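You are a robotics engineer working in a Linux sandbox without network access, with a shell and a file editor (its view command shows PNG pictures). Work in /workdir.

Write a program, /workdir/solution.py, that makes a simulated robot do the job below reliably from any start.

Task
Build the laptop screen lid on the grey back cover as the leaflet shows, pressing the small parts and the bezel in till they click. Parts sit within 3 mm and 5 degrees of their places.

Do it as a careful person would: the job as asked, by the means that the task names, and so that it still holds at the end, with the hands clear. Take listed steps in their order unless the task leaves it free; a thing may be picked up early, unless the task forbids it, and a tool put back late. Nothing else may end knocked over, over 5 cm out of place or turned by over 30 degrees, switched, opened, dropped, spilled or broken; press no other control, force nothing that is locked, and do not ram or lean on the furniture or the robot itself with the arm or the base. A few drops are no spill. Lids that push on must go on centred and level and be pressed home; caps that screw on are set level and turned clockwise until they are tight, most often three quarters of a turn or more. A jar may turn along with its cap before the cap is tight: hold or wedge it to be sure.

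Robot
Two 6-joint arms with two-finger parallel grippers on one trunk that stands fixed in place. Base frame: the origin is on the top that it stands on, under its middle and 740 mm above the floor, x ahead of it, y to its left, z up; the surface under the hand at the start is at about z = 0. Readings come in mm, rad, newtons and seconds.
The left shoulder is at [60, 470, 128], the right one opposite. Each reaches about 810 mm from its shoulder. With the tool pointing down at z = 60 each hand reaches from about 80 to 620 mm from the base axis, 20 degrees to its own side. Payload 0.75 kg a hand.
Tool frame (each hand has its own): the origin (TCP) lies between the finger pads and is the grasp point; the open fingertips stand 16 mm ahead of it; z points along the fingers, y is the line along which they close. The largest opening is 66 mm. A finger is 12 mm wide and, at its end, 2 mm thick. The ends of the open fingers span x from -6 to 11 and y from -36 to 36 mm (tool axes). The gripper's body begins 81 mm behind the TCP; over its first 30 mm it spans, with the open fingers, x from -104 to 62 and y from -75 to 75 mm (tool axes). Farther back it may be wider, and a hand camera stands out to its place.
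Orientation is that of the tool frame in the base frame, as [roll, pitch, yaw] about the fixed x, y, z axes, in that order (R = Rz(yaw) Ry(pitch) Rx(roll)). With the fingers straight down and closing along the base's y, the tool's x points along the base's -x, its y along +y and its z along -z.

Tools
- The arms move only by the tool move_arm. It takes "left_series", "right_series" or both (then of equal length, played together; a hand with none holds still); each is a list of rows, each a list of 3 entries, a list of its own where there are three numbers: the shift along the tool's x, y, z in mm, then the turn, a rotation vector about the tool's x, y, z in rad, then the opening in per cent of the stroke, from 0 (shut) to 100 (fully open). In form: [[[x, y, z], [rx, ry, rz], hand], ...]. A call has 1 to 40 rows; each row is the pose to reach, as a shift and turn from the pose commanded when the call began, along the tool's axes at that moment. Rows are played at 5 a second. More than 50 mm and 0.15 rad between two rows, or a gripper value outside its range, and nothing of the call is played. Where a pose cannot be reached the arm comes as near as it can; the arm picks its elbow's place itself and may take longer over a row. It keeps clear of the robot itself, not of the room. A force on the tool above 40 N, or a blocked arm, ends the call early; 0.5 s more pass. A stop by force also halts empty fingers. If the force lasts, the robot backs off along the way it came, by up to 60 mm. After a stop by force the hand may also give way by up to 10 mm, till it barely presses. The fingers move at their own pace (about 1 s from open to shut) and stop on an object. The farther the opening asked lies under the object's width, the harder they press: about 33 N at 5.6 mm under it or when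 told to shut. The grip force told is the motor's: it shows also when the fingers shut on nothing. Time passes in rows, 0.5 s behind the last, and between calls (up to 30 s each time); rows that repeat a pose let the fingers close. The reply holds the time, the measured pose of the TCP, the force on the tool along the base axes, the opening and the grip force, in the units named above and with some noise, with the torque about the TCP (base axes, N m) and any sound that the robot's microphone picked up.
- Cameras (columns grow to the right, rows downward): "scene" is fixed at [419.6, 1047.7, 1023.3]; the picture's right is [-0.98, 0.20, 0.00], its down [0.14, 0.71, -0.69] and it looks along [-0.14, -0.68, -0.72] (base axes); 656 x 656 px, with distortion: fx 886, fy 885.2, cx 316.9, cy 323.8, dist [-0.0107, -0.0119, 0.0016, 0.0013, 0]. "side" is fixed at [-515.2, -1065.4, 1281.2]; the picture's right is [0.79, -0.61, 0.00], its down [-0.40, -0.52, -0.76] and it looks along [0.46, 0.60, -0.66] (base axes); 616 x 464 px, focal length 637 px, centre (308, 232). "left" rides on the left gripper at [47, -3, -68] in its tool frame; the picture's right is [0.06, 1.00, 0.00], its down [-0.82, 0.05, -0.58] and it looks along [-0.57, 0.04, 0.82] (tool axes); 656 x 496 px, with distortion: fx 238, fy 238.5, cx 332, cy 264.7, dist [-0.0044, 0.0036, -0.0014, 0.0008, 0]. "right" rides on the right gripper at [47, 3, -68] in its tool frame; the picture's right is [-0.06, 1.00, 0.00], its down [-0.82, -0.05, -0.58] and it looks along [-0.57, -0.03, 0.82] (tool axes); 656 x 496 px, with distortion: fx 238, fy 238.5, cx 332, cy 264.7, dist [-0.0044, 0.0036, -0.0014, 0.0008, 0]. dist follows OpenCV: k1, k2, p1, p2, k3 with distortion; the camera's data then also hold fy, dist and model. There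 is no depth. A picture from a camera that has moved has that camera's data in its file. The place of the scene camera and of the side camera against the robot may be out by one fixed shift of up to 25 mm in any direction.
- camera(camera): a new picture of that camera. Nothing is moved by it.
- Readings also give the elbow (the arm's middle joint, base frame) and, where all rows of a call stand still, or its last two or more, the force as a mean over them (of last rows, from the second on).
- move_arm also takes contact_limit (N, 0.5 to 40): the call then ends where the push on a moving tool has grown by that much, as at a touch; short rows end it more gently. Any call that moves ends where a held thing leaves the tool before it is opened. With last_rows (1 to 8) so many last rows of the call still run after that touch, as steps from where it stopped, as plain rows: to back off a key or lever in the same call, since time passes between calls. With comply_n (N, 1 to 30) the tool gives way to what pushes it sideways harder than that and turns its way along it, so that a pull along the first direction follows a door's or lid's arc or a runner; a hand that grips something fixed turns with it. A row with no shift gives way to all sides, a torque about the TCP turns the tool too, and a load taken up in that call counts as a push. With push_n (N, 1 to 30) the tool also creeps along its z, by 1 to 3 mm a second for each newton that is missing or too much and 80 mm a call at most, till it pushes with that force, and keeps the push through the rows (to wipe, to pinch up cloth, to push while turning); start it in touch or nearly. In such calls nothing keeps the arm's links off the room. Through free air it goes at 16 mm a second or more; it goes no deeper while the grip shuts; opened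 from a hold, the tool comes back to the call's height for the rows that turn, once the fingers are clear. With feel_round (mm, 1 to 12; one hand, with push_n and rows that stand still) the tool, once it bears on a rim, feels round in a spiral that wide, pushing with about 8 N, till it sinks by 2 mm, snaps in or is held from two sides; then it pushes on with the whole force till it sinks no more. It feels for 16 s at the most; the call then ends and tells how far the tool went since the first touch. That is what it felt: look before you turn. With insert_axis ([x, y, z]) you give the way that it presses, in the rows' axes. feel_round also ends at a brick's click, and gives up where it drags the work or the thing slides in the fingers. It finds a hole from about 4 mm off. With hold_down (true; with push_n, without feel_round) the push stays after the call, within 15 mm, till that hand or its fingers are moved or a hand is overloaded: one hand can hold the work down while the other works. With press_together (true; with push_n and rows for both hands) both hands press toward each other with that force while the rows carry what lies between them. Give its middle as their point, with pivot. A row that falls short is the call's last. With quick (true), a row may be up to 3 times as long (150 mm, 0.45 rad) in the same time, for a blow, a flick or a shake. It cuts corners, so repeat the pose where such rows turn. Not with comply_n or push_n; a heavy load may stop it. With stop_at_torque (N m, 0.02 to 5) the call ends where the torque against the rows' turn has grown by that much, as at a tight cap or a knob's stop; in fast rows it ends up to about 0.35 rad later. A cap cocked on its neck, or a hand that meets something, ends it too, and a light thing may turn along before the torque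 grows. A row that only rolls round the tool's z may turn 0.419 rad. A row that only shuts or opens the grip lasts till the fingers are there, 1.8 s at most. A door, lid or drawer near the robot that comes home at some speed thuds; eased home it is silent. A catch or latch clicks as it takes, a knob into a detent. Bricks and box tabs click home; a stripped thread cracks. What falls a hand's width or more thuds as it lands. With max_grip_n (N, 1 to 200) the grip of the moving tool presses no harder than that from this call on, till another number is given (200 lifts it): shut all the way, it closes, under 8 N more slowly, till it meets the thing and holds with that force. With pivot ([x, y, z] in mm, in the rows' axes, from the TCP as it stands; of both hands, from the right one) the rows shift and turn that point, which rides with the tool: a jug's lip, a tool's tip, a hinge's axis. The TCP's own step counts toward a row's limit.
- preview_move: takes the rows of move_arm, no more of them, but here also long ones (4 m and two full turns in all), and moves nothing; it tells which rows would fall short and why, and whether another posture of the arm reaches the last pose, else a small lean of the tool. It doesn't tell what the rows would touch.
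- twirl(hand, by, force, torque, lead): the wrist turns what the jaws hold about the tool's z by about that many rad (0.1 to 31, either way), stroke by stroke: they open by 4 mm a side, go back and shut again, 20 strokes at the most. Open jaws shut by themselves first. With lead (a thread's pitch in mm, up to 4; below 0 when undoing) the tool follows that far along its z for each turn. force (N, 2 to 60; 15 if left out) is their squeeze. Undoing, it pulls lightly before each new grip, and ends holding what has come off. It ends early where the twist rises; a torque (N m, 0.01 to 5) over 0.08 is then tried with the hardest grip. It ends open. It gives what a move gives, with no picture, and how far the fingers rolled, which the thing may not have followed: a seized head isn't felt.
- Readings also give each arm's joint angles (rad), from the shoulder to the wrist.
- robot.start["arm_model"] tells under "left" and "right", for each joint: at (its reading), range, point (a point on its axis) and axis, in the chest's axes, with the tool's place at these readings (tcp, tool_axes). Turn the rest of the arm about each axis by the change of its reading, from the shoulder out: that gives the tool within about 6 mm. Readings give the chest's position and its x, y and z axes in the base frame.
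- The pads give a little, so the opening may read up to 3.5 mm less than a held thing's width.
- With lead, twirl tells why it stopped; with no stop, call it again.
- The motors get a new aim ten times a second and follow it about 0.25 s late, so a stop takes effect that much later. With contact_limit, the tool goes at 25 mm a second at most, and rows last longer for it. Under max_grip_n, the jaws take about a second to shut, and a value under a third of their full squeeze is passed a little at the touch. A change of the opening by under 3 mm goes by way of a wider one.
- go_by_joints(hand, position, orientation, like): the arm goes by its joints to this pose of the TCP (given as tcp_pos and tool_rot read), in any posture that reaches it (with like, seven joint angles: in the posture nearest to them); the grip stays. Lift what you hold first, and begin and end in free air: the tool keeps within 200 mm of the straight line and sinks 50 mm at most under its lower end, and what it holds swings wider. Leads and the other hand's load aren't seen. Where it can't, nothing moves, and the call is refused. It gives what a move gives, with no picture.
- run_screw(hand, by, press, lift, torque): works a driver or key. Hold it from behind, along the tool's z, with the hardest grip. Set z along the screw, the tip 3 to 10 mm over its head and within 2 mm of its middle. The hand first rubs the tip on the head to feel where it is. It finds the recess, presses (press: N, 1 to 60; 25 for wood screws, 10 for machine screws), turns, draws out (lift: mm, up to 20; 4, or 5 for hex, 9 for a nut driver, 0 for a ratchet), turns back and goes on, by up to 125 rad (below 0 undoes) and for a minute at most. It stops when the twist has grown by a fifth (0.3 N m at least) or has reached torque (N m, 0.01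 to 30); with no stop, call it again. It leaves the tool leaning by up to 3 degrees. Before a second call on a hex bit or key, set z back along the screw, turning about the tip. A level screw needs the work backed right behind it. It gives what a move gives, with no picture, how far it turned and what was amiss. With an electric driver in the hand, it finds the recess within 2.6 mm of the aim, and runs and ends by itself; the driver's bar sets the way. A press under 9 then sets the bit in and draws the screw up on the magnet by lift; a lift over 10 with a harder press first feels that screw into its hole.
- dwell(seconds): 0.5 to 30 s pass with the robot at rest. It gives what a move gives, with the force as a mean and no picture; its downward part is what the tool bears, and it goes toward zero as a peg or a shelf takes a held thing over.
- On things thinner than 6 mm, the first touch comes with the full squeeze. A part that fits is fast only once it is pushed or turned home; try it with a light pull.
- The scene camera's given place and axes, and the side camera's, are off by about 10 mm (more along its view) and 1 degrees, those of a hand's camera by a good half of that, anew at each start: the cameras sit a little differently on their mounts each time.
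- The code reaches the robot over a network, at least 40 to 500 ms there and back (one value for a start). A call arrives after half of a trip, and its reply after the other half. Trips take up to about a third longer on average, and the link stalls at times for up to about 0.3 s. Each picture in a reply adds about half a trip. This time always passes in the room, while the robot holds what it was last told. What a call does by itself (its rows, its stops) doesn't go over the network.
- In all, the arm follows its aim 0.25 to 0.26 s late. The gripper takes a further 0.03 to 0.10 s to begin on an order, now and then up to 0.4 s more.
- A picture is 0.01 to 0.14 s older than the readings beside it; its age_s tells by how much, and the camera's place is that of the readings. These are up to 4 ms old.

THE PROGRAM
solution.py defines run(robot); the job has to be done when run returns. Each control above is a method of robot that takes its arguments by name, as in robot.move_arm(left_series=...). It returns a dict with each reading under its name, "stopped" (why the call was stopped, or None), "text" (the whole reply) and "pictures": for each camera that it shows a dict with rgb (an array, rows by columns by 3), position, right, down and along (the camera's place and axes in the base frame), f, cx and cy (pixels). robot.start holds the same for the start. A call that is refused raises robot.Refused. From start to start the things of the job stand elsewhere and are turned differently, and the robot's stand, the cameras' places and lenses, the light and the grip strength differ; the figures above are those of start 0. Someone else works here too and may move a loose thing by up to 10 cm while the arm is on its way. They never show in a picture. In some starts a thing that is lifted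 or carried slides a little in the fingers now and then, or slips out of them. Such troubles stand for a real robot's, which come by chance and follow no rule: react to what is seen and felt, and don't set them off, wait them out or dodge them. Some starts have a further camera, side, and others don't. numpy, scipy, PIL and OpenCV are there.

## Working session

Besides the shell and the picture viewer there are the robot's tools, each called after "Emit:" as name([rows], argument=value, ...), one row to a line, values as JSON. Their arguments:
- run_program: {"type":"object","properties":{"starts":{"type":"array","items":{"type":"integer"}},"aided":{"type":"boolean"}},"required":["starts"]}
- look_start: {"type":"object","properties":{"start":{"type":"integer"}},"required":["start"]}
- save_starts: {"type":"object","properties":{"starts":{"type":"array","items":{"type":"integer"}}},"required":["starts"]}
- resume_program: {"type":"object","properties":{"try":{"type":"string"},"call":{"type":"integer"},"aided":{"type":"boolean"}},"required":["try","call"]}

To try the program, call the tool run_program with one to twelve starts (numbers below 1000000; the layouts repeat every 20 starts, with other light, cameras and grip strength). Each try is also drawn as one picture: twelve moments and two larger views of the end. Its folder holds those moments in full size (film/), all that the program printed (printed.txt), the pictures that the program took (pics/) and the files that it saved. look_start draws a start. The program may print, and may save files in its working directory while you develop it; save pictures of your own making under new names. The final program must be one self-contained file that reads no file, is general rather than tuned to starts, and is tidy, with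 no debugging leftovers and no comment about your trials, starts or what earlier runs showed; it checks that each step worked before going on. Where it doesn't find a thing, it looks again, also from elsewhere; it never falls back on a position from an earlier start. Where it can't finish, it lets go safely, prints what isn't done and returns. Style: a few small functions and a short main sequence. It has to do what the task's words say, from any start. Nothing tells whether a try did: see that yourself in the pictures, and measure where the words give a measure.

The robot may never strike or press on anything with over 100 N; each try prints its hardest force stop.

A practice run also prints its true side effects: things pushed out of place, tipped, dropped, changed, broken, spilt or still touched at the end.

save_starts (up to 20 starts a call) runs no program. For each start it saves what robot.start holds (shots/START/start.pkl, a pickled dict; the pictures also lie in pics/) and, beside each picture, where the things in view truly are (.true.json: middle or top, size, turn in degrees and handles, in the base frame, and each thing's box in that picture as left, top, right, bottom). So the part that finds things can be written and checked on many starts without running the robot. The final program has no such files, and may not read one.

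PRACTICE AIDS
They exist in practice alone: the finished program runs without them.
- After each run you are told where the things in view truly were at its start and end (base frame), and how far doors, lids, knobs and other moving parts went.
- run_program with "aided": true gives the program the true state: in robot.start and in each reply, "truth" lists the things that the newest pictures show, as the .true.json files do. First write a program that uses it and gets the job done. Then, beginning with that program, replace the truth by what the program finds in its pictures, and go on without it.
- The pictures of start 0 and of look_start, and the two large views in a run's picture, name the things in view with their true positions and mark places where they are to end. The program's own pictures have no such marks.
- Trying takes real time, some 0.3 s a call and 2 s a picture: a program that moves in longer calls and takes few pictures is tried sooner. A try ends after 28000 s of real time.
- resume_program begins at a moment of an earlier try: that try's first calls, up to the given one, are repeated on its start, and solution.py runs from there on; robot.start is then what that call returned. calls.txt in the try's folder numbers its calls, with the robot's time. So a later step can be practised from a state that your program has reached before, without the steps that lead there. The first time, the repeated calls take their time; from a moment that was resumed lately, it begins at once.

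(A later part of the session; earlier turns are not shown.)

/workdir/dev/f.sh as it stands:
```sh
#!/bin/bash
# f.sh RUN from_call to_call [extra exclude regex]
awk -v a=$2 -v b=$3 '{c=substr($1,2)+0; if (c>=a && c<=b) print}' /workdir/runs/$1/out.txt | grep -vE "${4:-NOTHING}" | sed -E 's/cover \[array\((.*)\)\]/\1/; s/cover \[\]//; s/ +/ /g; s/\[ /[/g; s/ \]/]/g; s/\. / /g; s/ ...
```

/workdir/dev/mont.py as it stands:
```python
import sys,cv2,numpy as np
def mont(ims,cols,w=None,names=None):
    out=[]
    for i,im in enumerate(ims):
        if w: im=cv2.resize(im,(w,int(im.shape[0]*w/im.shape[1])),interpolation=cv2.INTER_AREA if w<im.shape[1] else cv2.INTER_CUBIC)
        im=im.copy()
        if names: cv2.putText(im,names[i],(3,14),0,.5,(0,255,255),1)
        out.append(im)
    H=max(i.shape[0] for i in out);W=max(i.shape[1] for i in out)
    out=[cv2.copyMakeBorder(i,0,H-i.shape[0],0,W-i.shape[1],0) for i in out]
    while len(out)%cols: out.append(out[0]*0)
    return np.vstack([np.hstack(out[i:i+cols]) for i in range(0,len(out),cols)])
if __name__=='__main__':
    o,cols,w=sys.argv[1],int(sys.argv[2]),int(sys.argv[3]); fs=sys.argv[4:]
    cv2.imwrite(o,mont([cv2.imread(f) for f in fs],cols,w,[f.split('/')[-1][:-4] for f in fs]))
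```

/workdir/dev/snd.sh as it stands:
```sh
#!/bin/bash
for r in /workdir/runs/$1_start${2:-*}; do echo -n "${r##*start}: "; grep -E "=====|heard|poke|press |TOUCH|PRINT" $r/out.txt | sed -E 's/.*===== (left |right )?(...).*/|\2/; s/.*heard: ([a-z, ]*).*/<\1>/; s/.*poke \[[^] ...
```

Emit:
run_program(starts=[63,64,67,68,69,70,71,72,73,75,76,79], aided=true)

```text
start 63: the program ran to its end; ended at 1297 s after 646 calls; force stops 0; side effects: none; picture: runs/019_start63/film.png
truly, at the start (base frame, mm): new display panel middle [152.0, 114.0, 15.0], turned -85.0 degrees; left lid hinge middle [518.0, 1.0, 5.0], turned -180.0 degrees; hinge cap middle [456.0, 103.0, 4.0], turned 6.0 degrees; copper aerial middle [288.0, 143.0, 3.0], turned 151.0 degrees; white wire clip middle [332.0, 112.0, 3.0], turned 129.0 degrees; right lid hinge middle [518.0, -200.0, 5.0], turned 0.0 degrees; hinge cap middle [188.0, -98.0, 4.0], turned -7.0 degrees; copper aerial middle [385.0, -459.0, 3.0], turned -127.0 degrees; white wire clip middle [516.0, -307.0, 3.0], turned -41.0 degrees; pink microphone middle [284.0, -307.0, 3.0], turned 148.0 degrees; gold lid catch middle [188.0, -285.0, 3.0], turned 40.0 degrees; new black bezel middle [378.0, -465.0, 17.0], turned 0.0 degrees; red bumper middle [375.0, 115.0, 4.0], turned -65.0 degrees; red bumper middle [149.0, -168.0, 4.0], turned 156.0 degrees; grey back cover middle [363.0, -100.0, 11.0], turned -90.0 degrees; screen lid leaflet middle [649.0, -100.0, 133.0], turned -90.0 degrees
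truly, at the end (base frame, mm): new display panel middle [366.0, -100.0, 23.0], turned -90.0 degrees; left lid hinge middle [308.0, 15.0, 14.0], turned -89.0 degrees; hinge cap middle [253.0, 13.0, 19.0], turned -87.0 degrees; copper aerial middle [454.0, -15.0, 12.0], turned 89.0 degrees; white wire clip middle [274.0, -46.0, 12.0], turned 90.0 degrees; right lid hinge middle [309.0, -216.0, 14.0], turned -89.0 degrees; hinge cap middle [253.0, -213.0, 16.0], turned -89.0 degrees; copper aerial middle [455.0, -185.0, 12.0], turned 90.0 degrees; white wire clip middle [275.0, -156.0, 12.0], turned -89.0 degrees; pink microphone middle [454.0, -54.0, 12.0], turned -89.0 degrees; new black bezel middle [363.0, -100.0, 14.0], turned -89.0 degrees; red bumper middle [452.0, 27.0, 18.0], turned 90.0 degrees; red bumper middle [454.0, -225.0, 18.0], turned 91.0 degrees; thumb nut middle [388.0, 632.0, 63.0], turned -90.0 degrees; red brace middle [388.0, 700.0, 52.0], turned -90.0 degrees; drive caddy middle [388.0, 700.0, 43.0], turned -90.0 degrees
the webcam is not where it was seen
the cap did not click
the cap did not click

start 64: the program ran to its end; ended at 1012 s after 545 calls; force stops 0; side effects: none; picture: runs/019_start64/film.png
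truly, at the start (base frame, mm): new display panel middle [290.0, 145.0, 25.0], turned -21.0 degrees; left lid hinge middle [468.0, 101.0, 5.0], turned -180.0 degrees; hinge cap middle [164.0, -45.0, 4.0], turned 70.0 degrees; copper aerial middle [390.0, 225.0, 3.0], turned -54.0 degrees; white wire clip middle [109.0, -111.0, 3.0], turned 18.0 degrees; right lid hinge middle [468.0, -100.0, 5.0], turned 0.0 degrees; hinge cap middle [103.0, 58.0, 4.0], turned -81.0 degrees; copper aerial middle [238.0, -237.0, 3.0], turned 16.0 degrees; white wire clip middle [462.0, -329.0, 3.0], turned -81.0 degrees; green webcam board middle [89.0, 198.0, 3.0], turned -107.0 degrees; pink microphone middle [156.0, -237.0, 3.0], turned -96.0 degrees; gold lid catch middle [361.0, -345.0, 3.0], turned 25.0 degrees; new black bezel middle [328.0, -365.0, 17.0], turned 0.0 degrees; red bumper middle [487.0, 235.0, 4.0], turned 23.0 degrees; red bumper middle [320.0, -247.0, 4.0], turned 121.0 degrees; grey back cover middle [313.0, 0.0, 11.0], turned -90.0 degrees
truly, at the end (base frame, mm): new display panel middle [317.0, 0.0, 23.0], turned -90.0 degrees; left lid hinge middle [259.0, 116.0, 14.0], turned -90.0 degrees; hinge cap middle [203.0, 112.0, 16.0], turned -90.0 degrees; copper aerial middle [405.0, 85.0, 12.0], turned -90.0 degrees; white wire clip middle [224.0, -55.0, 12.0], turned -90.0 degrees; right lid hinge middle [259.0, -116.0, 14.0], turned -90.0 degrees; hinge cap middle [203.0, -112.0, 16.0], turned -90.0 degrees; copper aerial middle [405.0, -85.0, 12.0], turned -90.0 degrees; white wire clip middle [225.0, 55.0, 12.0], turned -90.0 degrees; green webcam board middle [405.0, 0.0, 12.0], turned 90.0 degrees; gold lid catch middle [405.0, -46.0, 12.0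], turned -89.0 degrees; new black bezel middle [313.0, 0.0, 14.0], turned -90.0 degrees; red bumper middle [403.0, 126.0, 18.0], turned -90.0 degrees; red bumper middle [404.0, -126.0, 18.0], turned 90.0 degrees; thumb nut middle [338.0, 732.0, 63.0], turned -90.0 degrees; red brace middle [338.0, 800.0, 52.0], turned -90.0 degrees

start 67: the program ran to its end; ended at 1235 s after 608 calls; force stops 0; side effects: none; picture: runs/019_start67/film.png
truly, at the start (base frame, mm): new display panel middle [319.0, -16.0, 25.0], turned -19.0 degrees; left lid hinge middle [518.0, 51.0, 5.0], turned -180.0 degrees; hinge cap middle [432.0, 149.0, 4.0], turned 154.0 degrees; copper aerial middle [382.0, 161.0, 3.0], turned 157.0 degrees; white wire clip middle [544.0, 233.0, 3.0], turned 124.0 degrees; right lid hinge middle [518.0, -150.0, 5.0], turned 0.0 degrees; hinge cap middle [251.0, -279.0, 4.0], turned -150.0 degrees; copper aerial middle [340.0, -255.0, 3.0], turned -74.0 degrees; white wire clip middle [332.0, -356.0, 3.0], turned 18.0 degrees; green webcam board middle [239.0, 148.0, 3.0], turned -14.0 degrees; pink microphone middle [334.0, -471.0, 3.0], turned 24.0 degrees; gold lid catch middle [407.0, -279.0, 3.0], turned -148.0 degrees; new black bezel middle [378.0, -415.0, 17.0], turned 0.0 degrees; red bumper middle [390.0, -400.0, 4.0], turned -38.0 degrees; grey back cover middle [363.0, -50.0, 11.0], turned -90.0 degrees; screen lid leaflet middle [649.0, -50.0, 133.0], turned -90.0 degrees
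truly, at the end (base frame, mm): new display panel middle [366.0, -49.0, 23.0], turned -90.0 degrees; left lid hinge middle [309.0, 66.0, 14.0], turned -90.0 degrees; hinge cap middle [253.0, 62.0, 16.0], turned 90.0 degrees; copper aerial middle [455.0, 36.0, 12.0], turned -90.0 degrees; white wire clip middle [274.0, 5.0, 12.0], turned -90.0 degrees; right lid hinge middle [309.0, -165.0, 14.0], turned -90.0 degrees; hinge cap middle [253.0, -161.0, 16.0], turned 90.0 degrees; green webcam board middle [455.0, -49.0, 12.0], turned -90.0 degrees; new black bezel middle [364.0, -49.0, 14.0], turned -90.0 degrees; red bumper middle [454.0, -175.0, 18.0], turned -90.0 degrees; red bumper middle [453.0, 77.0, 18.0], turned -89.0 degrees; thumb nut middle [388.0, 682.0, 63.0], turned -90.0 degrees; red brace middle [388.0, 750.0, 52.0], turned -90.0 degrees; drive caddy middle [388.0, 750.0, 43.0], turned -90.0 degrees; blue air duct middle [411.0, 750.0, 27.0], turned -90.0 degrees; open computer case middle [388.0, 750.0, 32.0], turned -90.0 degrees

start 68: the program ran to its end; ended at 1210 s after 572 calls; force stops 0; side effects: none; picture: runs/019_start68/film.png
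truly, at the start (base frame, mm): new display panel middle [403.0, 396.0, 20.0], turned -85.0 degrees; left lid hinge middle [518.0, 101.0, 5.0], turned -180.0 degrees; hinge cap middle [428.0, 211.0, 4.0], turned -112.0 degrees; copper aerial middle [176.0, 267.0, 3.0], turned 13.0 degrees; white wire clip middle [147.0, 35.0, 3.0], turned -123.0 degrees; right lid hinge middle [518.0, -100.0, 5.0], turned 0.0 degrees; hinge cap middle [345.0, -335.0, 4.0], turned -149.0 degrees; copper aerial middle [119.0, -175.0, 3.0], turned 160.0 degrees; white wire clip middle [341.0, -246.0, 3.0], turned -93.0 degrees; green webcam board middle [212.0, 47.0, 3.0], turned 95.0 degrees; pink microphone middle [396.0, -256.0, 3.0], turned 174.0 degrees; gold lid catch middle [424.0, -201.0, 3.0], turned 154.0 degrees; new black bezel middle [377.0, -381.0, 14.0], turned -2.0 degrees; red bumper middle [276.0, 211.0, 4.0], turned -148.0 degrees; red bumper middle [305.0, -187.0, 4.0], turned 164.0 degrees; grey back cover middle [363.0, 0.0, 11.0], turned -90.0 degrees
truly, at the end (base frame, mm): new display panel middle [366.0, 0.0, 23.0], turned -90.0 degrees; left lid hinge middle [309.0, 116.0, 14.0], turned -90.0 degrees; hinge cap middle [253.0, 112.0, 16.0], turned 90.0 degrees; copper aerial middle [455.0, 84.0, 12.0], turned -90.0 degrees; white wire clip middle [275.0, 55.0, 12.0], turned -90.0 degrees; right lid hinge middle [309.0, -116.0, 14.0], turned -90.0 degrees; hinge cap middle [253.0, -112.0, 16.0], turned 90.0 degrees; copper aerial middle [454.0, -86.0, 12.0], turned -90.0 degrees; white wire clip middle [274.0, -55.0, 12.0], turned 90.0 degrees; green webcam board middle [455.0, -1.0, 12.0], turned 89.0 degrees; new black bezel middle [363.0, 0.0, 14.0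], turned -90.0 degrees; red bumper middle [454.0, 126.0, 18.0], turned 88.0 degrees; red bumper middle [453.0, -126.0, 18.0], turned 90.0 degrees; drive caddy middle [388.0, 800.0, 43.0], turned -90.0 degrees; blue air duct middle [410.0, 800.0, 27.0], turned -90.0 degrees; open computer case middle [388.0, 800.0, 32.0], turned -90.0 degrees
the bumper did not click
the bumper did not click

start 69: the program ran to its end; ended at 963 s after 530 calls; force stops 0; side effects: none; picture: runs/019_start69/film.png
truly, at the start (base frame, mm): new display panel middle [235.0, 320.0, 21.0], turned -5.0 degrees; left lid hinge middle [518.0, 100.0, 5.0], turned -180.0 degrees; hinge cap middle [188.0, -125.0, 4.0], turned -58.0 degrees; copper aerial middle [491.0, 257.0, 3.0], turned -73.0 degrees; white wire clip middle [408.0, 277.0, 3.0], turned 135.0 degrees; right lid hinge middle [281.0, -189.0, 5.0], turned -90.0 degrees; hinge cap middle [204.0, 31.0, 4.0], turned 168.0 degrees; copper aerial middle [518.0, -322.0, 3.0], turned 67.0 degrees; white wire clip middle [515.0, -236.0, 3.0], turned 88.0 degrees; green webcam board middle [192.0, 136.0, 3.0], turned 17.0 degrees; pink microphone middle [155.0, -169.0, 3.0], turned 89.0 degrees; gold lid catch middle [423.0, -192.0, 3.0], turned -79.0 degrees; new black bezel middle [342.0, -389.0, 14.0], turned 1.0 degrees; red bumper middle [200.0, -56.0, 4.0], turned 165.0 degrees; grey back cover middle [363.0, 0.0, 11.0], turned -90.0 degrees; screen lid leaflet middle [649.0, 0.0, 133.0], turned -90.0 degrees
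truly, at the end (base frame, mm): new display panel middle [366.0, -1.0, 23.0], turned -90.0 degrees; left lid hinge middle [309.0, 115.0, 14.0], turned -90.0 degrees; hinge cap middle [253.0, -113.0, 16.0], turned -90.0 degrees; copper aerial middle [455.0, 85.0, 12.0], turned -90.0 degrees; white wire clip middle [274.0, 54.0, 12.0], turned 90.0 degrees; right lid hinge middle [309.0, -116.0, 14.0], turned -90.0 degrees; hinge cap middle [253.0, 112.0, 16.0], turned 90.0 degrees; copper aerial middle [455.0, -85.0, 12.0], turned -90.0 degrees; white wire clip middle [275.0, -56.0, 12.0], turned -90.0 degrees; green webcam board middle [455.0, 0.0, 12.0], turned -90.0 degrees; pink microphone middle [455.0, 46.0, 12.0], turned -90.0 degrees; gold lid catch middle [455.0, -46.0, 12.0], turned 90.0 degrees; new black bezel middle [363.0, 0.0, 14.0], turned -90.0 degrees; red bumper middle [454.0, 126.0, 18.0], turned 90.0 degrees; red bumper middle [453.0, -126.0, 18.0], turned 90.0 degrees; thumb nut middle [388.0, 732.0, 63.0], turned -90.0 degrees

start 70: the program ran to its end; ended at 990 s after 517 calls; force stops 0; side effects: none; picture: runs/019_start70/film.png
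truly, at the start (base frame, mm): new display panel middle [321.0, 162.0, 26.0], turned 127.0 degrees; left lid hinge middle [518.0, 150.0, 5.0], turned -180.0 degrees; hinge cap middle [169.0, 69.0, 4.0], turned 61.0 degrees; copper aerial middle [156.0, 181.0, 3.0], turned 165.0 degrees; white wire clip middle [528.0, 368.0, 3.0], turned 163.0 degrees; right lid hinge middle [518.0, -50.0, 5.0], turned 0.0 degrees; hinge cap middle [146.0, 7.0, 4.0], turned -10.0 degrees; copper aerial middle [416.0, -272.0, 3.0], turned 137.0 degrees; white wire clip middle [211.0, 88.0, 3.0], turned -135.0 degrees; green webcam board middle [188.0, 282.0, 3.0], turned 178.0 degrees; pink microphone middle [296.0, -145.0, 3.0], turned -104.0 degrees; gold lid catch middle [206.0, -129.0, 3.0], turned -169.0 degrees; new black bezel middle [378.0, -315.0, 17.0], turned 0.0 degrees; red bumper middle [83.0, 91.0, 4.0], turned -104.0 degrees; red bumper middle [180.0, -98.0, 4.0], turned -66.0 degrees; grey back cover middle [363.0, 50.0, 11.0], turned -90.0 degrees
truly, at the end (base frame, mm): new display panel middle [366.0, 51.0, 23.0], turned -90.0 degrees; left lid hinge middle [308.0, 166.0, 14.0], turned -90.0 degrees; hinge cap middle [252.0, 162.0, 16.0], turned -90.0 degrees; copper aerial middle [454.0, 136.0, 12.0], turned 90.0 degrees; right lid hinge middle [309.0, -65.0, 14.0], turned -89.0 degrees; hinge cap middle [253.0, -62.0, 16.0], turned -90.0 degrees; copper aerial middle [455.0, -34.0, 12.0], turned -90.0 degrees; white wire clip middle [274.0, 105.0, 12.0], turned 90.0 degrees; green webcam board middle [454.0, 51.0, 12.0], turned 90.0 degrees; pink microphone middle [454.0, 97.0, 12.0], turned -90.0 degrees; gold lid catch middle [454.0, 5.0, 12.0], turned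 -90.0 degrees; new black bezel middle [363.0, 50.0, 14.0], turned -90.0 degrees; red bumper middle [453.0, 176.0, 18.0], turned 90.0 degrees; red bumper middle [453.0, -76.0, 18.0], turned 90.0 degrees; thumb nut middle [388.0, 782.0, 63.0], turned -90.0 degrees; red brace middle [388.0, 850.0, 52.0], turned -90.0 degrees
the right arm was stopped: stopped in row 32 (right hand): the held thing left the tool; the commanded pose is now the measured one

start 71: the program ran to its end; ended at 141 s after 56 calls; force stops 0; side effects: none; picture: runs/019_start71/film.png
truly, at the start (base frame, mm): new display panel middle [330.0, 192.0, 26.0], turned -43.0 degrees; left lid hinge middle [468.0, 151.0, 5.0], turned -180.0 degrees; hinge cap middle [93.0, 39.0, 4.0], turned -150.0 degrees; copper aerial middle [315.0, 337.0, 3.0], turned -50.0 degrees; right lid hinge middle [468.0, -50.0, 5.0], turned 0.0 degrees; hinge cap middle [303.0, -155.0, 4.0], turned -122.0 degrees; copper aerial middle [441.0, -215.0, 3.0], turned -119.0 degrees; white wire clip middle [264.0, -179.0, 3.0], turned -46.0 degrees; green webcam board middle [80.0, 183.0, 3.0], turned -20.0 degrees; pink microphone middle [412.0, -158.0, 3.0], turned 12.0 degrees; gold lid catch middle [117.0, -213.0, 3.0], turned -79.0 degrees; new black bezel middle [328.0, -315.0, 17.0], turned 0.0 degrees; red bumper middle [147.0, -50.0, 4.0], turned 107.0 degrees; red bumper middle [202.0, -194.0, 4.0], turned 80.0 degrees; grey back cover middle [313.0, 50.0, 11.0], turned -90.0 degrees; screen lid leaflet middle [601.0, 34.0, 133.0], turned -90.0 degrees
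truly, at the end (base frame, mm): new display panel middle [330.0, 192.0, 26.0], turned -43.0 degrees; left lid hinge middle [468.0, 151.0, 5.0], turned -180.0 degrees; hinge cap middle [93.0, 39.0, 4.0], turned -150.0 degrees; copper aerial middle [315.0, 337.0, 3.0], turned -50.0 degrees; right lid hinge middle [468.0, -50.0, 5.0], turned 0.0 degrees; hinge cap middle [303.0, -155.0, 4.0], turned -122.0 degrees; copper aerial middle [441.0, -215.0, 3.0], turned -119.0 degrees; white wire clip middle [264.0, -179.0, 3.0], turned -46.0 degrees; green webcam board middle [80.0, 183.0, 3.0], turned -20.0 degrees; pink microphone middle [412.0, -158.0, 3.0], turned 12.0 degrees; gold lid catch middle [117.0, -213.0, 3.0], turned -79.0 degrees; new black bezel middle [328.0, -315.0, 17.0], turned 0.0 degrees; red bumper middle [147.0, -50.0, 4.0], turned 107.0 degrees; red bumper middle [202.0, -194.0, 4.0], turned 80.0 degrees; grey back cover middle [313.0, 50.0, 11.0], turned -90.0 degrees; screen lid leaflet middle [601.0, 34.0, 133.0], turned -90.0 degrees
the back cover was not found
not fitted: left hinge, right hinge, aerial, aerial, microphone, webcam, catch, clip, clip, panel, bezel, cap, cap, bumper, bumper

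start 72: the program ran to its end; ended at 1301 s after 603 calls; force stops 0; side effects: none; picture: runs/019_start72/film.png
truly, at the start (base frame, mm): new display panel middle [321.0, 421.0, 24.0], turned 140.0 degrees; left lid hinge middle [141.0, 69.0, 5.0], turned -152.0 degrees; hinge cap middle [393.0, 225.0, 4.0], turned -178.0 degrees; copper aerial middle [295.0, 210.0, 3.0], turned 111.0 degrees; white wire clip middle [389.0, 327.0, 3.0], turned -139.0 degrees; right lid hinge middle [518.0, -100.0, 5.0], turned 0.0 degrees; hinge cap middle [404.0, -288.0, 4.0], turned 80.0 degrees; copper aerial middle [147.0, -87.0, 3.0], turned -112.0 degrees; white wire clip middle [193.0, -69.0, 3.0], turned -25.0 degrees; green webcam board middle [533.0, 273.0, 3.0], turned -100.0 degrees; pink microphone middle [355.0, -296.0, 3.0], turned -18.0 degrees; gold lid catch middle [315.0, -231.0, 3.0], turned 161.0 degrees; new black bezel middle [378.0, -365.0, 17.0], turned 0.0 degrees; red bumper middle [245.0, 178.0, 4.0], turned -149.0 degrees; red bumper middle [346.0, -219.0, 4.0], turned 40.0 degrees; grey back cover middle [363.0, 0.0, 11.0], turned -90.0 degrees
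truly, at the end (base frame, mm): new display panel middle [367.0, -1.0, 23.0], turned -90.0 degrees; left lid hinge middle [308.0, 115.0, 14.0], turned -90.0 degrees; hinge cap middle [252.0, 111.0, 16.0], turned 90.0 degrees; copper aerial middle [454.0, 85.0, 12.0], turned 90.0 degrees; right lid hinge middle [309.0, -116.0, 14.0], turned -89.0 degrees; hinge cap middle [253.0, -113.0, 16.0], turned -90.0 degrees; copper aerial middle [455.0, -85.0, 12.0], turned 90.0 degrees; white wire clip middle [274.0, 54.0, 12.0], turned 90.0 degrees; pink microphone middle [454.0, 46.0, 12.0], turned 91.0 degrees; new black bezel middle [363.0, 0.0, 14.0], turned -90.0 degrees; red bumper middle [453.0, 126.0, 18.0], turned 90.0 degrees; red bumper middle [454.0, -126.0, 18.0], turned -90.0 degrees; thumb nut middle [388.0, 732.0, 63.0], turned -90.0 degrees; red brace middle [388.0, 800.0, 52.0], turned -90.0 degrees; drive caddy middle [388.0, 800.0, 43.0], turned -90.0 degrees; blue air duct middle [410.0, 800.0, 27.0], turned -90.0 degrees
the clip is not where it was seen

start 73: the program ran to its end; ended at 1026 s after 558 calls; force stops 0; side effects: none; picture: runs/019_start73/film.png
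truly, at the start (base frame, mm): new display panel middle [326.0, -20.0, 25.0], turned 43.0 degrees; left lid hinge middle [468.0, 51.0, 5.0], turned -180.0 degrees; hinge cap middle [490.0, 319.0, 4.0], turned 136.0 degrees; copper aerial middle [323.0, 175.0, 3.0], turned 149.0 degrees; white wire clip middle [366.0, 244.0, 3.0], turned -83.0 degrees; right lid hinge middle [468.0, -150.0, 5.0], turned 0.0 degrees; hinge cap middle [278.0, -263.0, 4.0], turned -62.0 degrees; copper aerial middle [522.0, -313.0, 3.0], turned 117.0 degrees; white wire clip middle [418.0, -237.0, 3.0], turned -156.0 degrees; green webcam board middle [423.0, 182.0, 3.0], turned -176.0 degrees; pink microphone middle [137.0, -145.0, 3.0], turned -177.0 degrees; gold lid catch middle [338.0, -440.0, 3.0], turned -89.0 degrees; new black bezel middle [328.0, -423.0, 17.0], turned 0.0 degrees; red bumper middle [83.0, 22.0, 4.0], turned 94.0 degrees; red bumper middle [435.0, -279.0, 4.0], turned 168.0 degrees; grey back cover middle [313.0, -50.0, 11.0], turned -90.0 degrees
truly, at the end (base frame, mm): new display panel middle [316.0, -50.0, 23.0], turned -89.0 degrees; left lid hinge middle [258.0, 65.0, 14.0], turned -90.0 degrees; hinge cap middle [202.0, 61.0, 16.0], turned 90.0 degrees; copper aerial middle [404.0, 36.0, 12.0], turned 91.0 degrees; white wire clip middle [224.0, 4.0, 12.0], turned 91.0 degrees; right lid hinge middle [259.0, -166.0, 14.0], turned -89.0 degrees; hinge cap middle [203.0, -163.0, 16.0], turned -90.0 degrees; copper aerial middle [405.0, -134.0, 12.0], turned 91.0 degrees; white wire clip middle [224.0, -106.0, 12.0], turned -89.0 degrees; green webcam board middle [404.0, -49.0, 12.0], turned 90.0 degrees; pink microphone middle [404.0, -3.0,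 12.0], turned -90.0 degrees; new black bezel middle [313.0, -50.0, 14.0], turned -90.0 degrees; red bumper middle [402.0, 77.0, 18.0], turned -90.0 degrees; red bumper middle [404.0, -175.0, 18.0], turned 90.0 degrees; thumb nut middle [338.0, 682.0, 63.0], turned -90.0 degrees; red brace middle [338.0, 750.0, 52.0], turned -90.0 degrees
the aerial is not where it was seen

start 75: the program ran to its end; ended at 1144 s after 594 calls; force stops 0; side effects: none; picture: runs/019_start75/film.png
truly, at the start (base frame, mm): new display panel middle [247.0, 241.0, 23.0], turned -125.0 degrees; left lid hinge middle [518.0, 0.0, 5.0], turned -180.0 degrees; hinge cap middle [278.0, 122.0, 4.0], turned -90.0 degrees; copper aerial middle [417.0, 152.0, 3.0], turned 85.0 degrees; white wire clip middle [483.0, 99.0, 3.0], turned 42.0 degrees; right lid hinge middle [581.0, -386.0, 5.0], turned 86.0 degrees; hinge cap middle [133.0, -115.0, 4.0], turned 161.0 degrees; copper aerial middle [489.0, -466.0, 3.0], turned 63.0 degrees; white wire clip middle [385.0, -291.0, 3.0], turned 12.0 degrees; green webcam board middle [122.0, 167.0, 3.0], turned -104.0 degrees; pink microphone middle [373.0, -542.0, 3.0], turned -68.0 degrees; gold lid catch middle [109.0, -214.0, 3.0], turned 101.0 degrees; new black bezel middle [378.0, -478.0, 14.0], turned -1.0 degrees; red bumper middle [343.0, -420.0, 4.0], turned -59.0 degrees; grey back cover middle [363.0, -100.0, 11.0], turned -90.0 degrees; screen lid leaflet middle [649.0, -100.0, 133.0], turned -90.0 degrees
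truly, at the end (base frame, mm): new display panel middle [367.0, -100.0, 23.0], turned -90.0 degrees; left lid hinge middle [309.0, 16.0, 14.0], turned -90.0 degrees; hinge cap middle [253.0, -212.0, 16.0], turned -90.0 degrees; copper aerial middle [455.0, -16.0, 12.0], turned -90.0 degrees; white wire clip middle [275.0, -45.0, 12.0], turned -90.0 degrees; right lid hinge middle [309.0, -216.0, 14.0], turned -90.0 degrees; hinge cap middle [253.0, 12.0, 16.0], turned 90.0 degrees; copper aerial middle [454.0, -186.0, 12.0], turned -91.0 degrees; white wire clip middle [274.0, -155.0, 12.0], turned -90.0 degrees; green webcam board middle [455.0, -101.0, 12.0], turned -90.0 degrees; gold lid catch middle [454.0, -147.0, 12.0], turned 90.0 degrees; new black bezel middle [363.0, -100.0, 14.0], turned -90.0 degrees; red bumper middle [453.0, 26.0, 18.0], turned 90.0 degrees; red bumper middle [453.0, -226.0, 18.0], turned -90.0 degrees; thumb nut middle [388.0, 632.0, 63.0], turned -90.0 degrees; red brace middle [388.0, 700.0, 52.0], turned -90.0 degrees

start 76: the program ran to its end; ended at 1076 s after 539 calls; force stops 0; side effects: none; picture: runs/019_start76/film.png
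truly, at the start (base frame, mm): new display panel middle [178.0, 244.0, 22.0], turned -129.0 degrees; left lid hinge middle [333.0, 388.0, 5.0], turned 35.0 degrees; hinge cap middle [66.0, 145.0, 4.0], turned 160.0 degrees; copper aerial middle [466.0, 171.0, 3.0], turned 179.0 degrees; right lid hinge middle [468.0, -50.0, 5.0], turned 0.0 degrees; hinge cap middle [327.0, -247.0, 4.0], turned 137.0 degrees; copper aerial middle [50.0, -158.0, 3.0], turned -153.0 degrees; white wire clip middle [384.0, -159.0, 3.0], turned 84.0 degrees; green webcam board middle [453.0, 255.0, 3.0], turned -157.0 degrees; pink microphone middle [355.0, -197.0, 3.0], turned -79.0 degrees; gold lid catch middle [313.0, -158.0, 3.0], turned -71.0 degrees; new black bezel middle [328.0, -315.0, 17.0], turned 0.0 degrees; red bumper middle [52.0, 46.0, 4.0], turned -165.0 degrees; grey back cover middle [313.0, 50.0, 11.0], turned -90.0 degrees; screen lid leaflet middle [599.0, 50.0, 133.0], turned -90.0 degrees
truly, at the end (base frame, mm): new display panel middle [317.0, 51.0, 23.0], turned -90.0 degrees; left lid hinge middle [258.0, 166.0, 14.0], turned -89.0 degrees; hinge cap middle [202.0, 162.0, 16.0], turned 90.0 degrees; right lid hinge middle [259.0, -65.0, 14.0], turned -90.0 degrees; green webcam board middle [404.0, 51.0, 12.0], turned 90.0 degrees; new black bezel middle [313.0, 50.0, 14.0], turned -90.0 degrees; red bumper middle [402.0, 177.0, 18.0], turned 91.0 degrees; red bumper middle [404.0, -75.0, 18.0], turned 90.0 degrees; thumb nut middle [338.0, 782.0, 63.0], turned -90.0 degrees; red brace middle [338.0, 850.0, 52.0], turned -90.0 degrees; drive caddy middle [338.0, 850.0, 43.0], turned -90.0 degrees; blue air duct middle [360.0, 850.0, 27.0], turned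 -90.0 degrees; open computer case middle [338.0, 850.0, 32.0], turned -90.0 degrees
the clip is not where it was seen
the left arm was stopped: out of reach

start 79: the program ran to its end; ended at 1319 s after 584 calls; force stops 0; side effects: none; picture: runs/019_start79/film.png
truly, at the start (base frame, mm): new display panel middle [242.0, 154.0, 23.0], turned -45.0 degrees; left lid hinge middle [518.0, 151.0, 5.0], turned -180.0 degrees; hinge cap middle [146.0, 89.0, 4.0], turned -69.0 degrees; copper aerial middle [209.0, 36.0, 3.0], turned -15.0 degrees; white wire clip middle [206.0, -108.0, 3.0], turned -171.0 degrees; right lid hinge middle [517.0, -58.0, 5.0], turned 1.0 degrees; hinge cap middle [343.0, -358.0, 4.0], turned -109.0 degrees; copper aerial middle [279.0, -176.0, 3.0], turned -169.0 degrees; white wire clip middle [402.0, -168.0, 3.0], turned -89.0 degrees; green webcam board middle [310.0, 298.0, 3.0], turned -129.0 degrees; pink microphone middle [233.0, -217.0, 3.0], turned 18.0 degrees; gold lid catch middle [329.0, -258.0, 3.0], turned -147.0 degrees; new black bezel middle [378.0, -315.0, 17.0], turned 0.0 degrees; red bumper middle [192.0, 288.0, 4.0], turned -174.0 degrees; red bumper middle [572.0, -211.0, 4.0], turned -46.0 degrees; grey back cover middle [363.0, 50.0, 11.0], turned -90.0 degrees
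truly, at the end (base frame, mm): new display panel middle [367.0, 50.0, 23.0], turned -90.0 degrees; left lid hinge middle [309.0, 167.0, 14.0], turned -90.0 degrees; hinge cap middle [253.0, 163.0, 16.0], turned -90.0 degrees; copper aerial middle [455.0, 135.0, 12.0], turned -90.0 degrees; white wire clip middle [275.0, 106.0, 12.0], turned -90.0 degrees; right lid hinge middle [308.0, -65.0, 14.0], turned -90.0 degrees; hinge cap middle [252.0, -61.0, 16.0], turned 90.0 degrees; copper aerial middle [454.0, -35.0, 12.0], turned -90.0 degrees; white wire clip middle [274.0, -4.0, 12.0], turned -90.0 degrees; green webcam board middle [455.0, 50.0, 12.0], turned 90.0 degrees; pink microphone middle [455.0, 96.0, 12.0], turned 90.0 degrees; new black bezel middle [363.0, 51.0, 14.0], turned -90.0 degrees; red bumper middle [453.0, 176.0, 18.0], turned 90.0 degrees; red bumper middle [453.0, -76.0, 18.0], turned -90.0 degrees; thumb nut middle [388.0, 782.0, 63.0], turned -90.0 degrees; red brace middle [388.0, 850.0, 52.0], turned -90.0 degrees
the clip is not in the fingers as it should be
the clip is not in the fingers as it should be
```

```bash
cd /workdir; dev/snd.sh 019; dev/f.sh 019_start71 0 60 travel | head -120
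```

```text
63: |hinp0p2p0<S>p1.5|hin<S>p0|aerp0p2k0<S>k3|aerp0p2k0<S>k3|micp0p2<S>k0|web!p0p0p2<S>k0|catp0p2<S>k0|cli<S>p0|cli<S>p0|panp0p3|bezp0p3Kk3k7k10<S>k13|capp0p2p4k0k2k4k7k0k2k4k7k0k2k4k7!p0p2<S>p4<P>k0k2k4k7k0k2k4k7k0k2k4k7!<P><S>p0|cap<S>p0|bump0<S>p3<P>k0<S>k3|bump0p3k0<S>k3

64: |hinp0p2<S>p0|hin<S>p0|aerp0p0p2k0<S>k3|aerp0p2<S>k0|micp0p2<S>k0|webp0p2<S>|catp0p2k0<S>k3|clip0<S>p2|clip0p2p0<S>p2|panp0p3|bezp0p3k3<S>k7<P><S>k3|capp0<S>p2|capp0<S>p2|bump0p3<S>k0|bump0p3<S>k0

67: |hinp0p2<S>p0|hinp0<S>p1.5|aerp0p2k0<S>k3|aerp0p2<S>k0|micp0p2<S>k0|web<S>p0|catp0p2<S>k0|cli<S>p0|clip0p2p0p2p0<S>p2|panp0p3|bezp0p3k3<S>k7|capp0<S>p2|cap<S>p0|bump0<S>p3<P><S>|bump0p3<S>k0

68: |hinp0<S>p1.5|hinp0<S>p1.5|aerp0p2k0<S>k3|aerp0p2<S>k0|micp0p2<S>k0|webp0p2k0<S>k3|catp0p2k0<S>k3|cli<S>p0|clip0<S>p2|panp0p3|bezp0p3k3<S>k7|capp0<S>p2|capp0<S>p2|bump0p3<S>k0|bump0p3KK!p0p0p3KK!p0p3<S>k0

69: |hin<S>p0|hin<S>p0|aerp0p2<S>k0|aer<S>p0|micp0p2<S>k0|web<S>p0|cat<S>p0|clip0<S>p2|clip0<S>p2|panp0p3|bezp0p3k3<S>k7|capp0<S>p2|capp0p2<S>p4|bump0p3<S>k0|bump0p3<S>k0

70: |hinp0p2<S>p0|hin<S>p0|aerp0p2<S>k0|aerp0p2<S>k0|mic<S>p0|webp0<S>p2|cat<S>p0|clip0<S>p2|clip0p0p2k0<S>k3|panp0p3|bez!p0p3k3k7<S>k10|cap<S>p0|capp0<S>p2|bum<S>p0|bum<S>p0

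71: !!

72: |hin<S>p0|hin<S>p0|aerp0<S>p2<P><S>k0|aerp0p2<S>k0|micp0p2p0p2<S>k0|webp0p2<S>k0|catp0p2<S>k0|clip0<S>p2|cli!p0p2p0<S>p2|panp0p3|bezp0p3k3<S>k7|capp0<S>p2|capp0<S>p2|bump0<S>p3<P>k0<S>k3|bump0p3<S>k0

73: |hinp0p2<S>p0|hin<S>p0|aerp0p2<S>k0|aer!p0p2<S>k0|micp0p2<S>k0|webp0p2<S>k0|catp0p2<S>k0|clip0<S>p2|cli<S>p0|panp0p3|bezp0p3k3<S>k7|cap<S>p0|capp0<S>p0|bump0<S>p3<P><S>k0|bum<S>p0

75: |hin<S>p0|hin<S>p0|aerp0p2<S>k0|aerp0p2p0p2<S>k0|micp0p2k0<S>k3|webp0p2p0p2k0<S>k3|catp0p2<S>k0|clip0<S>p2|cli<S>p0|panp0p3|bezp0p3k3<S>k7|capp0p0<S>p2|capp0p2p0<S>p2|bump0p3<S>k0|bump0p3<S>k0

76: |hinp0p2<S>p0|hinp0<S>p1.5|aer<S>p0|aerp0p2<S>k0|micp0p2<S>k0|web<S>p0|catp0p2<S>k0|cli!<S>p0|clip0<S>p2|panp0p3|bezp0p3Kk3<S>k7|capp0p2p4k0<S>k2|capp0<S>p2|bump0p3k0<S>k3|bum!p0p3<S>k0

79: |hinp0p2<S>p0|hin<S>p0|aer<S>p0|aerp0p2k0<S>k3|micp0p2p0p2<S>k0|webp0p2<S>k0|catp0p2k0<S>k3|cli!<S>p0|cli!p0p2<S>k0|panp0p3|bezp0p3k3<S>k7|cap<S>p0|cap<S>p0|bump0<S>p0|bump0<S>p3<P><S>

[21] large panel 11 0.87 569 [330.3 190.2 14.1 -4.6 2.1 46.6]
[21] large panel 11 0.62 388 [334.8 194.9 13.3 4.3 -0 -133.2]
[21] large panel 9 0.81 514 [331.6 189.2 13.3 -5.1 2.5 46.4]
[21] large panel 9 0.37 139 [345.7 191.5 6.1 3.3 -3.7 -131.8]
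[21] large panel 9 0.55 406 [276.6 39.9 5.1 -3.2 1.4 -1.6]
[21] large panel 9 0.35 225 [282.5 39.3 3 5.5 -4 177]
[21] large panel 21 0.46 262 [314.2 -304 12.4 -0.6 11.2 90.4]
[21] large panel 21 0.61 344 [315 -296.6 9.9 1.1 -11.4 -89.3]
[21] large panel 21 0.65 451 [278 38.4 -0.4 -7.8 2 -0.8]
[21] large panel 21 0.34 251 [290.3 36.9 -5.2 9.1 -2.7 178.2]
[21] large nest 11 0.88 319 [312.7 49.4 -0.6 0.4 -0 -0.2]
[21] large nest 21 0.87 576 [312.5 48.6 0.4 0.2 0.3 -0.3]
[21] large nest 19 0.88 418 [313 49.6 -0.6 0.2 -0.2 -0.1]
[21] large nest 9 0.74 343 [312.9 47.6 -1.3 -0.3 -0.2 -0.6]
[21] large nest 21 0.25 181 [285.1 -346.1 6.2 0.6 -2.1 -0.2]
[21] large panel 11 0.87 569 [331 191 13.7 -4.9 1.9 46.6]
[21] large panel 11 0.62 387 [335.5 195.7 12.9 4.6 0.1 -133.3]
[21] large panel 7 0.8 276 [272 33.5 18.2 2.7 -1.1 1]
[21] large panel 7 0.62 147 [278.7 35.1 20.1 -3 1.3 -178.2]
[21] large panel 9 0.82 516 [331.1 188.9 13.9 -5.2 2.5 46.4]
[21] large panel 9 0.37 137 [345 191.2 6.8 3.6 -3.8 -131.8]
[21] large panel 5 0.88 450 [331 192 13.4 -4.4 1.9 46.5]
[21] large panel 5 0.69 389 [335.8 196.2 12.1 4.8 -0.3 -133.3]
[21] large panel 9 0.55 407 [276.3 39.6 5.6 -3.4 1.2 -1.6]
[21] large panel 9 0.35 224 [282.2 39 3.7 5.3 -3.8 177.1]
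[31] see panel 23 0.89/862 [-0.1 0.9 -0.8 -0.5 0.3 0] [17.8 143.5 12.9 -5 2.4 46.9]
[31] fix left 23 0.85/502 [-0.3 -1.8 1.8 0.1 0.2 -0.2]
[31] see panel 25 0.88/544 [-1 -2.7 2.3 -0.1 -0.2 -0.2] [16.7 140.7 15.2 -5.2 2.3 46.7]
[31] fix left 25 0.80/441 [0.4 0.8 -0.5 -0.2 0.1 0.1]
[31] see panel 27 0.78/501 [-0.8 0.5 -0.3 0.1 0.2 0] [15.9 141.2 14.9 -5.1 2.4 46.7]
[31] fix left 27 0.82/373 [1 -1.2 0.3 0.3 0.1 -0.1]
[31] see panel 29 0.84/685 [1.9 -0.7 0.5 -0.3 0.3 -0.2] [17.9 140.5 15.4 -5 2.9 46.5]
[31] fix left 29 0.81/587 [-0.4 0.8 -1 0 -0 -0]
[31] see panel 31 0.86/660 [-0.9 1.5 -0.4 0.1 -0.2 0.1] [16.9 142.1 15.1 -5.1 2.6 46.6]
[31] fix left 31 0.86/220 [0.5 -0 0.6 0.1 0.2 0.1]
[31] see panel 23 0.89/864 [0.1 0.3 -0.5 0.1 0 0.1] [17 142.3 14.6 -5 2.6 46.7]
[31] fix left 23 0.85/501 [0.2 -0.4 0.4 -0.1 0.1 -0.1]
[31] see panel 25 0.88/545 [0.2 -1.1 0.2 0 0 -0] [17.2 141.2 14.9 -5 2.6 46.7]
[31] fix left 25 0.80/440 [-0.3 0 -0 -0 -0 0.1]
[31] see panel 27 0.78/504 [-0.7 -0.5 0.3 0.2 0.1 -0] [16.6 140.7 15.2 -4.7 2.5 46.7]
[31] fix left 27 0.82/373 [0.1 -0.3 0.2 0 -0.1 -0.1]
[31] see panel 29 0.84/689 [1 0.2 0.1 -0.4 0.2 -0.1] [17.5 140.9 15.3 -4.8 2.9 46.6]
[31] fix left 29 0.81/588 [-0 0.2 -0.6 0.1 -0 -0]
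[31] see panel 31 0.86/661 [-0.6 1.2 -0.1 0.2 -0.3 0] [17 142.1 15.2 -4.9 2.6 46.7]
[31] fix left 31 0.86/219 [0.2 0.1 0.3 0 0.1 0.1]
[31] see panel 5 0.89/452 [0.7 -1.2 -0.1 0 0 0] [17.6 140.9 15.1 -4.9 2.6 46.7]
[31] fix left 5 0.88/127 [-0.1 0.4 -0 -0.1 0 0]
[31] see panel 7 0.91/426 [0.6 -0.4 -0.3 0.1 0 0.1] [18.3 140.5 14.8 -4.8 2.6 46.8]
[31] fix left 7 0.71/257 [1 -0.5 -0 0.1 0.2 0]
[31] see panel 9 0.82/518 [-0.6 0.2 -0.1 -0 0 -0.1] [17.7 140.8 14.8 -4.7 2.6 46.8]
[31] fix left 9 0.74/338 [-0.5 -0.5 -0 0.1 -0.1 0.2]
[31] see panel 11 0.87/569 [-0.3 0.6 -0.1 0.1 -0.1 0] [17.4 141.4 14.6 -4.7 2.5 46.8]
[31] fix left 11 0.88/317 [0 -0.1 -0.1 -0.1 0.1 0]
[31] see panel 13 0.83/460 [0.3 -0.1 0 -0.1 0 -0] [17.6 141.3 14.6 -4.8 2.6 46.8]
[31] fix left 13 0.85/64 [0.2 -0.3 0.1 -0.1 -0 -0.2]
[31] see panel 17 0.66/177 [-1.3 -2.3 -4.1 0.2 -0 -0.2] [16.4 139 10.5 -4.6 2.4 46.5]
[31] fix left 17 0.65/65 [1.1 0.8 0.2 -0.3 -0.2 -0.2]
[31] see panel 19 0.77/325 [0.8 2.9 3.1 0.1 -0.2 0.2] [17.1 141.9 13.6 -4.6 2.2 46.8]
[31] fix left 19 0.88/423 [0.5 -0.2 0.2 -0.1 0.2 -0.1]
[31] see panel 21 0.81/254 [0.8 -0.1 0.6 -0 -0.1 -0] [17.9 141.8 14.2 -4.7 2.1 46.8]
[31] fix left 21 0.87/574 [-0.1 -0.3 -0.1 0.1 -0.1 0.1]
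[50] large panel 40 0.58 396 [369.7 -65.2 22 1.3 1.2 89.2]
[50] large panel 40 0.36 223 [369.9 -59 21.5 -1.3 -2.3 -90.5]
[50] large panel 38 0.67 453 [360.4 -50.8 13.3 7.5 1.6 89.6]
[50] large panel 38 0.42 210 [363.4 -43.6 9.4 -7 -2.2 -90.4]
[50] large panel 38 0.57 464 [329.1 -50.9 16.6 -0.3 4 88.7]
[50] large panel 38 0.3 182 [329.4 -42.6 16 0.4 -3.2 -91.2]
[50] large panel 48 0.3 178 [575.2 -29.2 2.2 -0 3.2 2]
[50] large panel 48 0.33 161 [580.6 -28.1 4.2 1.1 -2.7 -178.5]
[50] large panel 50 0.78 330 [360.9 167.5 6.8 -11.4 3.3 43]
[50] large panel 50 0.39 161 [357.1 153.2 17.2 10.2 0.6 -136.1]
[50] large nest 40 0.26 167 [404.6 11.5 -0.8 -3.8 0.8 -1.9]
[50] large nest 40 0.25 131 [385.8 -387.9 10.8 -6.9 -8.2 -2.7]
[50] large nest 48 0.2 155 [405.7 11.9 3.9 -2.3 2.5 -3]
[50] large nest 50 0.38 278 [336.2 -26.2 -0.3 3 -4.8 -1.8]
[50] large nest 48 0.19 129 [398.2 -186.6 5.9 4.7 -1.9 2.7]
[52] large panel 52 0.34 227 [324.4 -405.8 11.8 -1.1 -1.7 85.3]
[52] large panel 52 0.21 132 [325.2 -401.1 9.1 1.1 1.5 -94.7]
[52] large panel 40 0.58 396 [369.7 -65.2 22 1.3 1.2 89.2]
[52] large panel 40 0.36 223 [369.9 -59 21.5 -1.3 -2.3 -90.5]
[52] large panel 52 0.37 195 [382.5 -359.4 19.3 -1.2 9.1 86]
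[52] large panel 52 0.43 204 [383.9 -360 11 2 -5 -93.1]
[52] large panel 38 0.67 453 [360.4 -50.8 13.3 7.5 1.6 89.6]
[52] large panel 38 0.42 210 [363.4 -43.6 9.4 -7 -2.2 -90.4]
[52] large panel 38 0.57 464 [329.1 -50.9 16.6 -0.3 4 88.7]
[52] large panel 38 0.3 182 [329.4 -42.6 16 0.4 -3.2 -91.2]
[52] large nest 40 0.26 167 [404.6 11.5 -0.8 -3.8 0.8 -1.9]
[52] large nest 40 0.25 131 [385.8 -387.9 10.8 -6.9 -8.2 -2.7]
[52] large nest 48 0.2 155 [405.7 11.9 3.9 -2.3 2.5 -3]
[52] large nest 52 0.26 152 [409.5 12.6 1.1 -4.6 -5.7 -3]
[52] large nest 52 0.12 72 [79.2 -364.9 1.4 -1.8 -1.7 -4.9]
[54] large panel 52 0.34 227 [324.4 -405.8 11.8 -1.1 -1.7 85.3]
[54] large panel 52 0.21 132 [325.2 -401.1 9.1 1.1 1.5 -94.7]
[54] large panel 40 0.58 396 [369.7 -65.2 22 1.3 1.2 89.2]
[54] large panel 40 0.36 223 [369.9 -59 21.5 -1.3 -2.3 -90.5]
[54] large panel 52 0.37 195 [382.5 -359.4 19.3 -1.2 9.1 86]
[54] large panel 52 0.43 204 [383.9 -360 11 2 -5 -93.1]
[54] large panel 38 0.67 453 [360.4 -50.8 13.3 7.5 1.6 89.6]
[54] large panel 38 0.42 210 [363.4 -43.6 9.4 -7 -2.2 -90.4]
[54] large panel 38 0.57 464 [329.1 -50.9 16.6 -0.3 4 88.7]
[54] large panel 38 0.3 182 [329.4 -42.6 16 0.4 -3.2 -91.2]
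[54] large nest 40 0.26 167 [404.6 11.5 -0.8 -3.8 0.8 -1.9]
[54] large nest 40 0.25 131 [385.8 -387.9 10.8 -6.9 -8.2 -2.7]
[54] large nest 48 0.2 155 [405.7 11.9 3.9 -2.3 2.5 -3]
[54] large nest 52 0.26 152 [409.5 12.6 1.1 -4.6 -5.7 -3]
[54] large nest 52 0.12 72 [79.2 -364.9 1.4 -1.8 -1.7 -4.9]
[56] large panel 52 0.34 227 [324.4 -405.8 11.8 -1.1 -1.7 85.3]
[56] large panel 52 0.21 132 [325.2 -401.1 9.1 1.1 1.5 -94.7]
[56] large panel 56 0.52 419 [372.2 -57.3 15.3 -5.8 1.6 86.4]
[56] large panel 56 0.29 214 [372.6 -55.6 17.2 5.9 -11 -94]
[56] large panel 40 0.58 396 [369.7 -65.2 22 1.3 1.2 89.2]
[56] large panel 40 0.36 223 [369.9 -59 21.5 -1.3 -2.3 -90.5]
[56] large panel 52 0.37 195 [382.5 -359.4 19.3 -1.2 9.1 86]
[56] large panel 52 0.43 204 [383.9 -360 11 2 -5 -93.1]
[56] large panel 38 0.67 453 [360.4 -50.8 13.3 7.5 1.6 89.6]
[56] large panel 38 0.42 210 [363.4 -43.6 9.4 -7 -2.2 -90.4]
[56] large nest 40 0.26 167 [404.6 11.5 -0.8 -3.8 0.8 -1.9]
[56] large nest 56 0.29 227 [406.4 14.9 7.8 -2.8 2.1 -2.1]
[56] large nest 40 0.25 131 [385.8 -387.9 10.8 -6.9 -8.2 -2.7]
[56] large nest 56 0.2 114 [345.2 -388.3 -15.8 -5.3 -1.8 -3.2]
```

```bash
cd /workdir && cat dev/v.py dev/B.py dev/S.py; python3 dev/v.py 019_start71 2 1 - -38 -40 -50 -56
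```

```text
"usage: v.py run cols scale crop(x0,y0,x1,y1|-) n n ... (negative n: no overlay)"
from S import *
run,cols,k,crop=sys.argv[1],int(sys.argv[2]),float(sys.argv[3]),sys.argv[4];F=fits(run);ims=[];names=[]
for n in map(int,sys.argv[5:]):
    im=bright(cv2.resize(picture(run,abs(n))['rgb'],None,fx=k,fy=k,interpolation=cv2.INTER_CUBIC));es=[e for e in F if e['n']==n]
    for e in es:
        b=bodies_of(e)
        if b: im=overlay(view_of(run,e),b,sum([bodies_of(o) for o in es if o['label']!=e['label']],[]),k,im,(0,255,255) if e['label']=='fix' else (0,255,0))
    if crop!='-': c=[int(int(a)*k) for a in crop.split(',')];im=im[c[1]:c[3],c[0]:c[2]]
    ims.append(im);names.append(f'{abs(n)} '+','.join(e['label'] for e in es))
wr('v',mont(ims,cols,None,names))
import sys; sys.path.insert(0,'/workdir/dev')
from S import *
def load_bench(run,n):
    f=open(f'/workdir/runs/{run}/check.pkl','rb');L=[]
    while True:
        try: L.append(pickle.load(f))
        except EOFError: break
    c=[c for c in L if len(c['built'])==n][0]
    st=pickle.load(open(glob.glob('/workdir/shots/*/start.pkl')[0],'rb'))
    b=Bench(type('R',(),dict(start=st)));b.nest=Thing('nest',c['nest'])
    for k in ('loose','built','scenery'): setattr(b,k,[Thing(*t) for t in c[k]])
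    for a,d in zip(b.arms,c['arms']):
        a.calibration.errors,a.calibration.samples=d.pop('errors'),d.pop('samples');vars(a).update(d)
    return b
if __name__=='__main__':
  for run in ('017_start0','017_start7','017_start9','017_start10','017_start12','017_start13'):
    for n,kind in ((9,'panel'),(10,'bezel')):
        b=load_bench(run,n);t=b.sightings(kind)[0];m=plan_move(b,t,free_seats(b,kind))
        m.arm.joints=m.arm.joints_for(pose(UP*25)@m.goal@m.grasp);h=b.other(m.arm);h.opening=WIDEST
        p=side_view_pose(b,h);print(run,kind,m.arm.side,showp(m.grasp),showp(inv(b.nest.pose)@p),h.reaches(p),round(b.clearance(h,[h.joints_for(p)])),len(t.footprint()))
import glob,pickle,json,sys,time,os
for _f in sorted(glob.glob('/workdir/src/*.py')): exec(compile(open(_f).read(),_f,'exec'))
sys.path.insert(0,'/workdir/dev')
from mont import mont
np.set_printoptions(suppress=True,precision=1,linewidth=200)
def show(d): return np.array2string(np.r_[d[:3], np.degrees(d[3:])], precision=1)
def showp(T): return show(np.r_[T[:3, 3], Rotation.from_matrix(T[:3, :3]).as_euler('xyz')])
def wr(n,im): cv2.imwrite(f'/workdir/view/{n}.png',np.ascontiguousarray(im[:,:,::-1]))
def rundir(r): return glob.glob(f'/workdir/runs/{r}')[0]
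def picture(run,n):
    cams=[int(l.split()[0]) for l in open(rundir(run)+'/calls.txt') if l.strip().endswith('camera')]
    fs=sorted((f for f in glob.glob(f'{rundir(run)}/pics/*.png') if not os.path.basename(f).startswith('000')),key=lambda f:int(os.path.basename(f).split('_')[0]))
    assert len(fs)<=len(cams),(len(fs),len(cams))
    f=fs[cams.index(n)]; p=json.load(open(f[:-4]+'.json')); p['rgb']=cv2.imread(f)[:,:,::-1].copy(); return p
def fits(run):
    out=[];f=open(rundir(run)+'/fits.pkl','rb')
    while True:
        try: out.append(pickle.load(f))
        except EOFError: return out
def view_of(run,e):
    v=View(picture(run,e['n']),e['camera']); v.free=cv2.imdecode(e['free'],0); v.n=e['n']; v.spread=spread_of(2,1,.008,.008); v.pivot=carry(v.camera,(0,0,83)); return v
def bodies_of(e): return [(SHAPES[k],T) for k,T in e['bodies'] if k in SHAPES]
def overlay(v,bodies,others=(),k=2,im=None,col=(0,255,0)):
    P,D,W,w,_=visible_edges(v,bodies,others)
    if im is None: im=cv2.resize(v.rgb,None,fx=k,fy=k,interpolation=cv2.INTER_CUBIC)
    if not len(P): return im
    u,n,_=v.edge_normals(P,D)
    o,st=edge_candidates(v,u,n,W,3);j=(st*np.exp(-o*o/4)).argmax(1)
    for i,a in enumerate(u):
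        p=(a*k+(k-1)/2); good=st[i,j[i]]*np.exp(-.5*(o[i,j[i]]/1.2)**2)>.3
        if 0<=p[0]<im.shape[1]-1 and 0<=p[1]<im.shape[0]-1: im[int(round(p[1])),int(round(p[0]))]=col if good else (255,0,0)
    return im
def bright(im,g=.7): return (255*(im/255.)**g).astype('u1')
```

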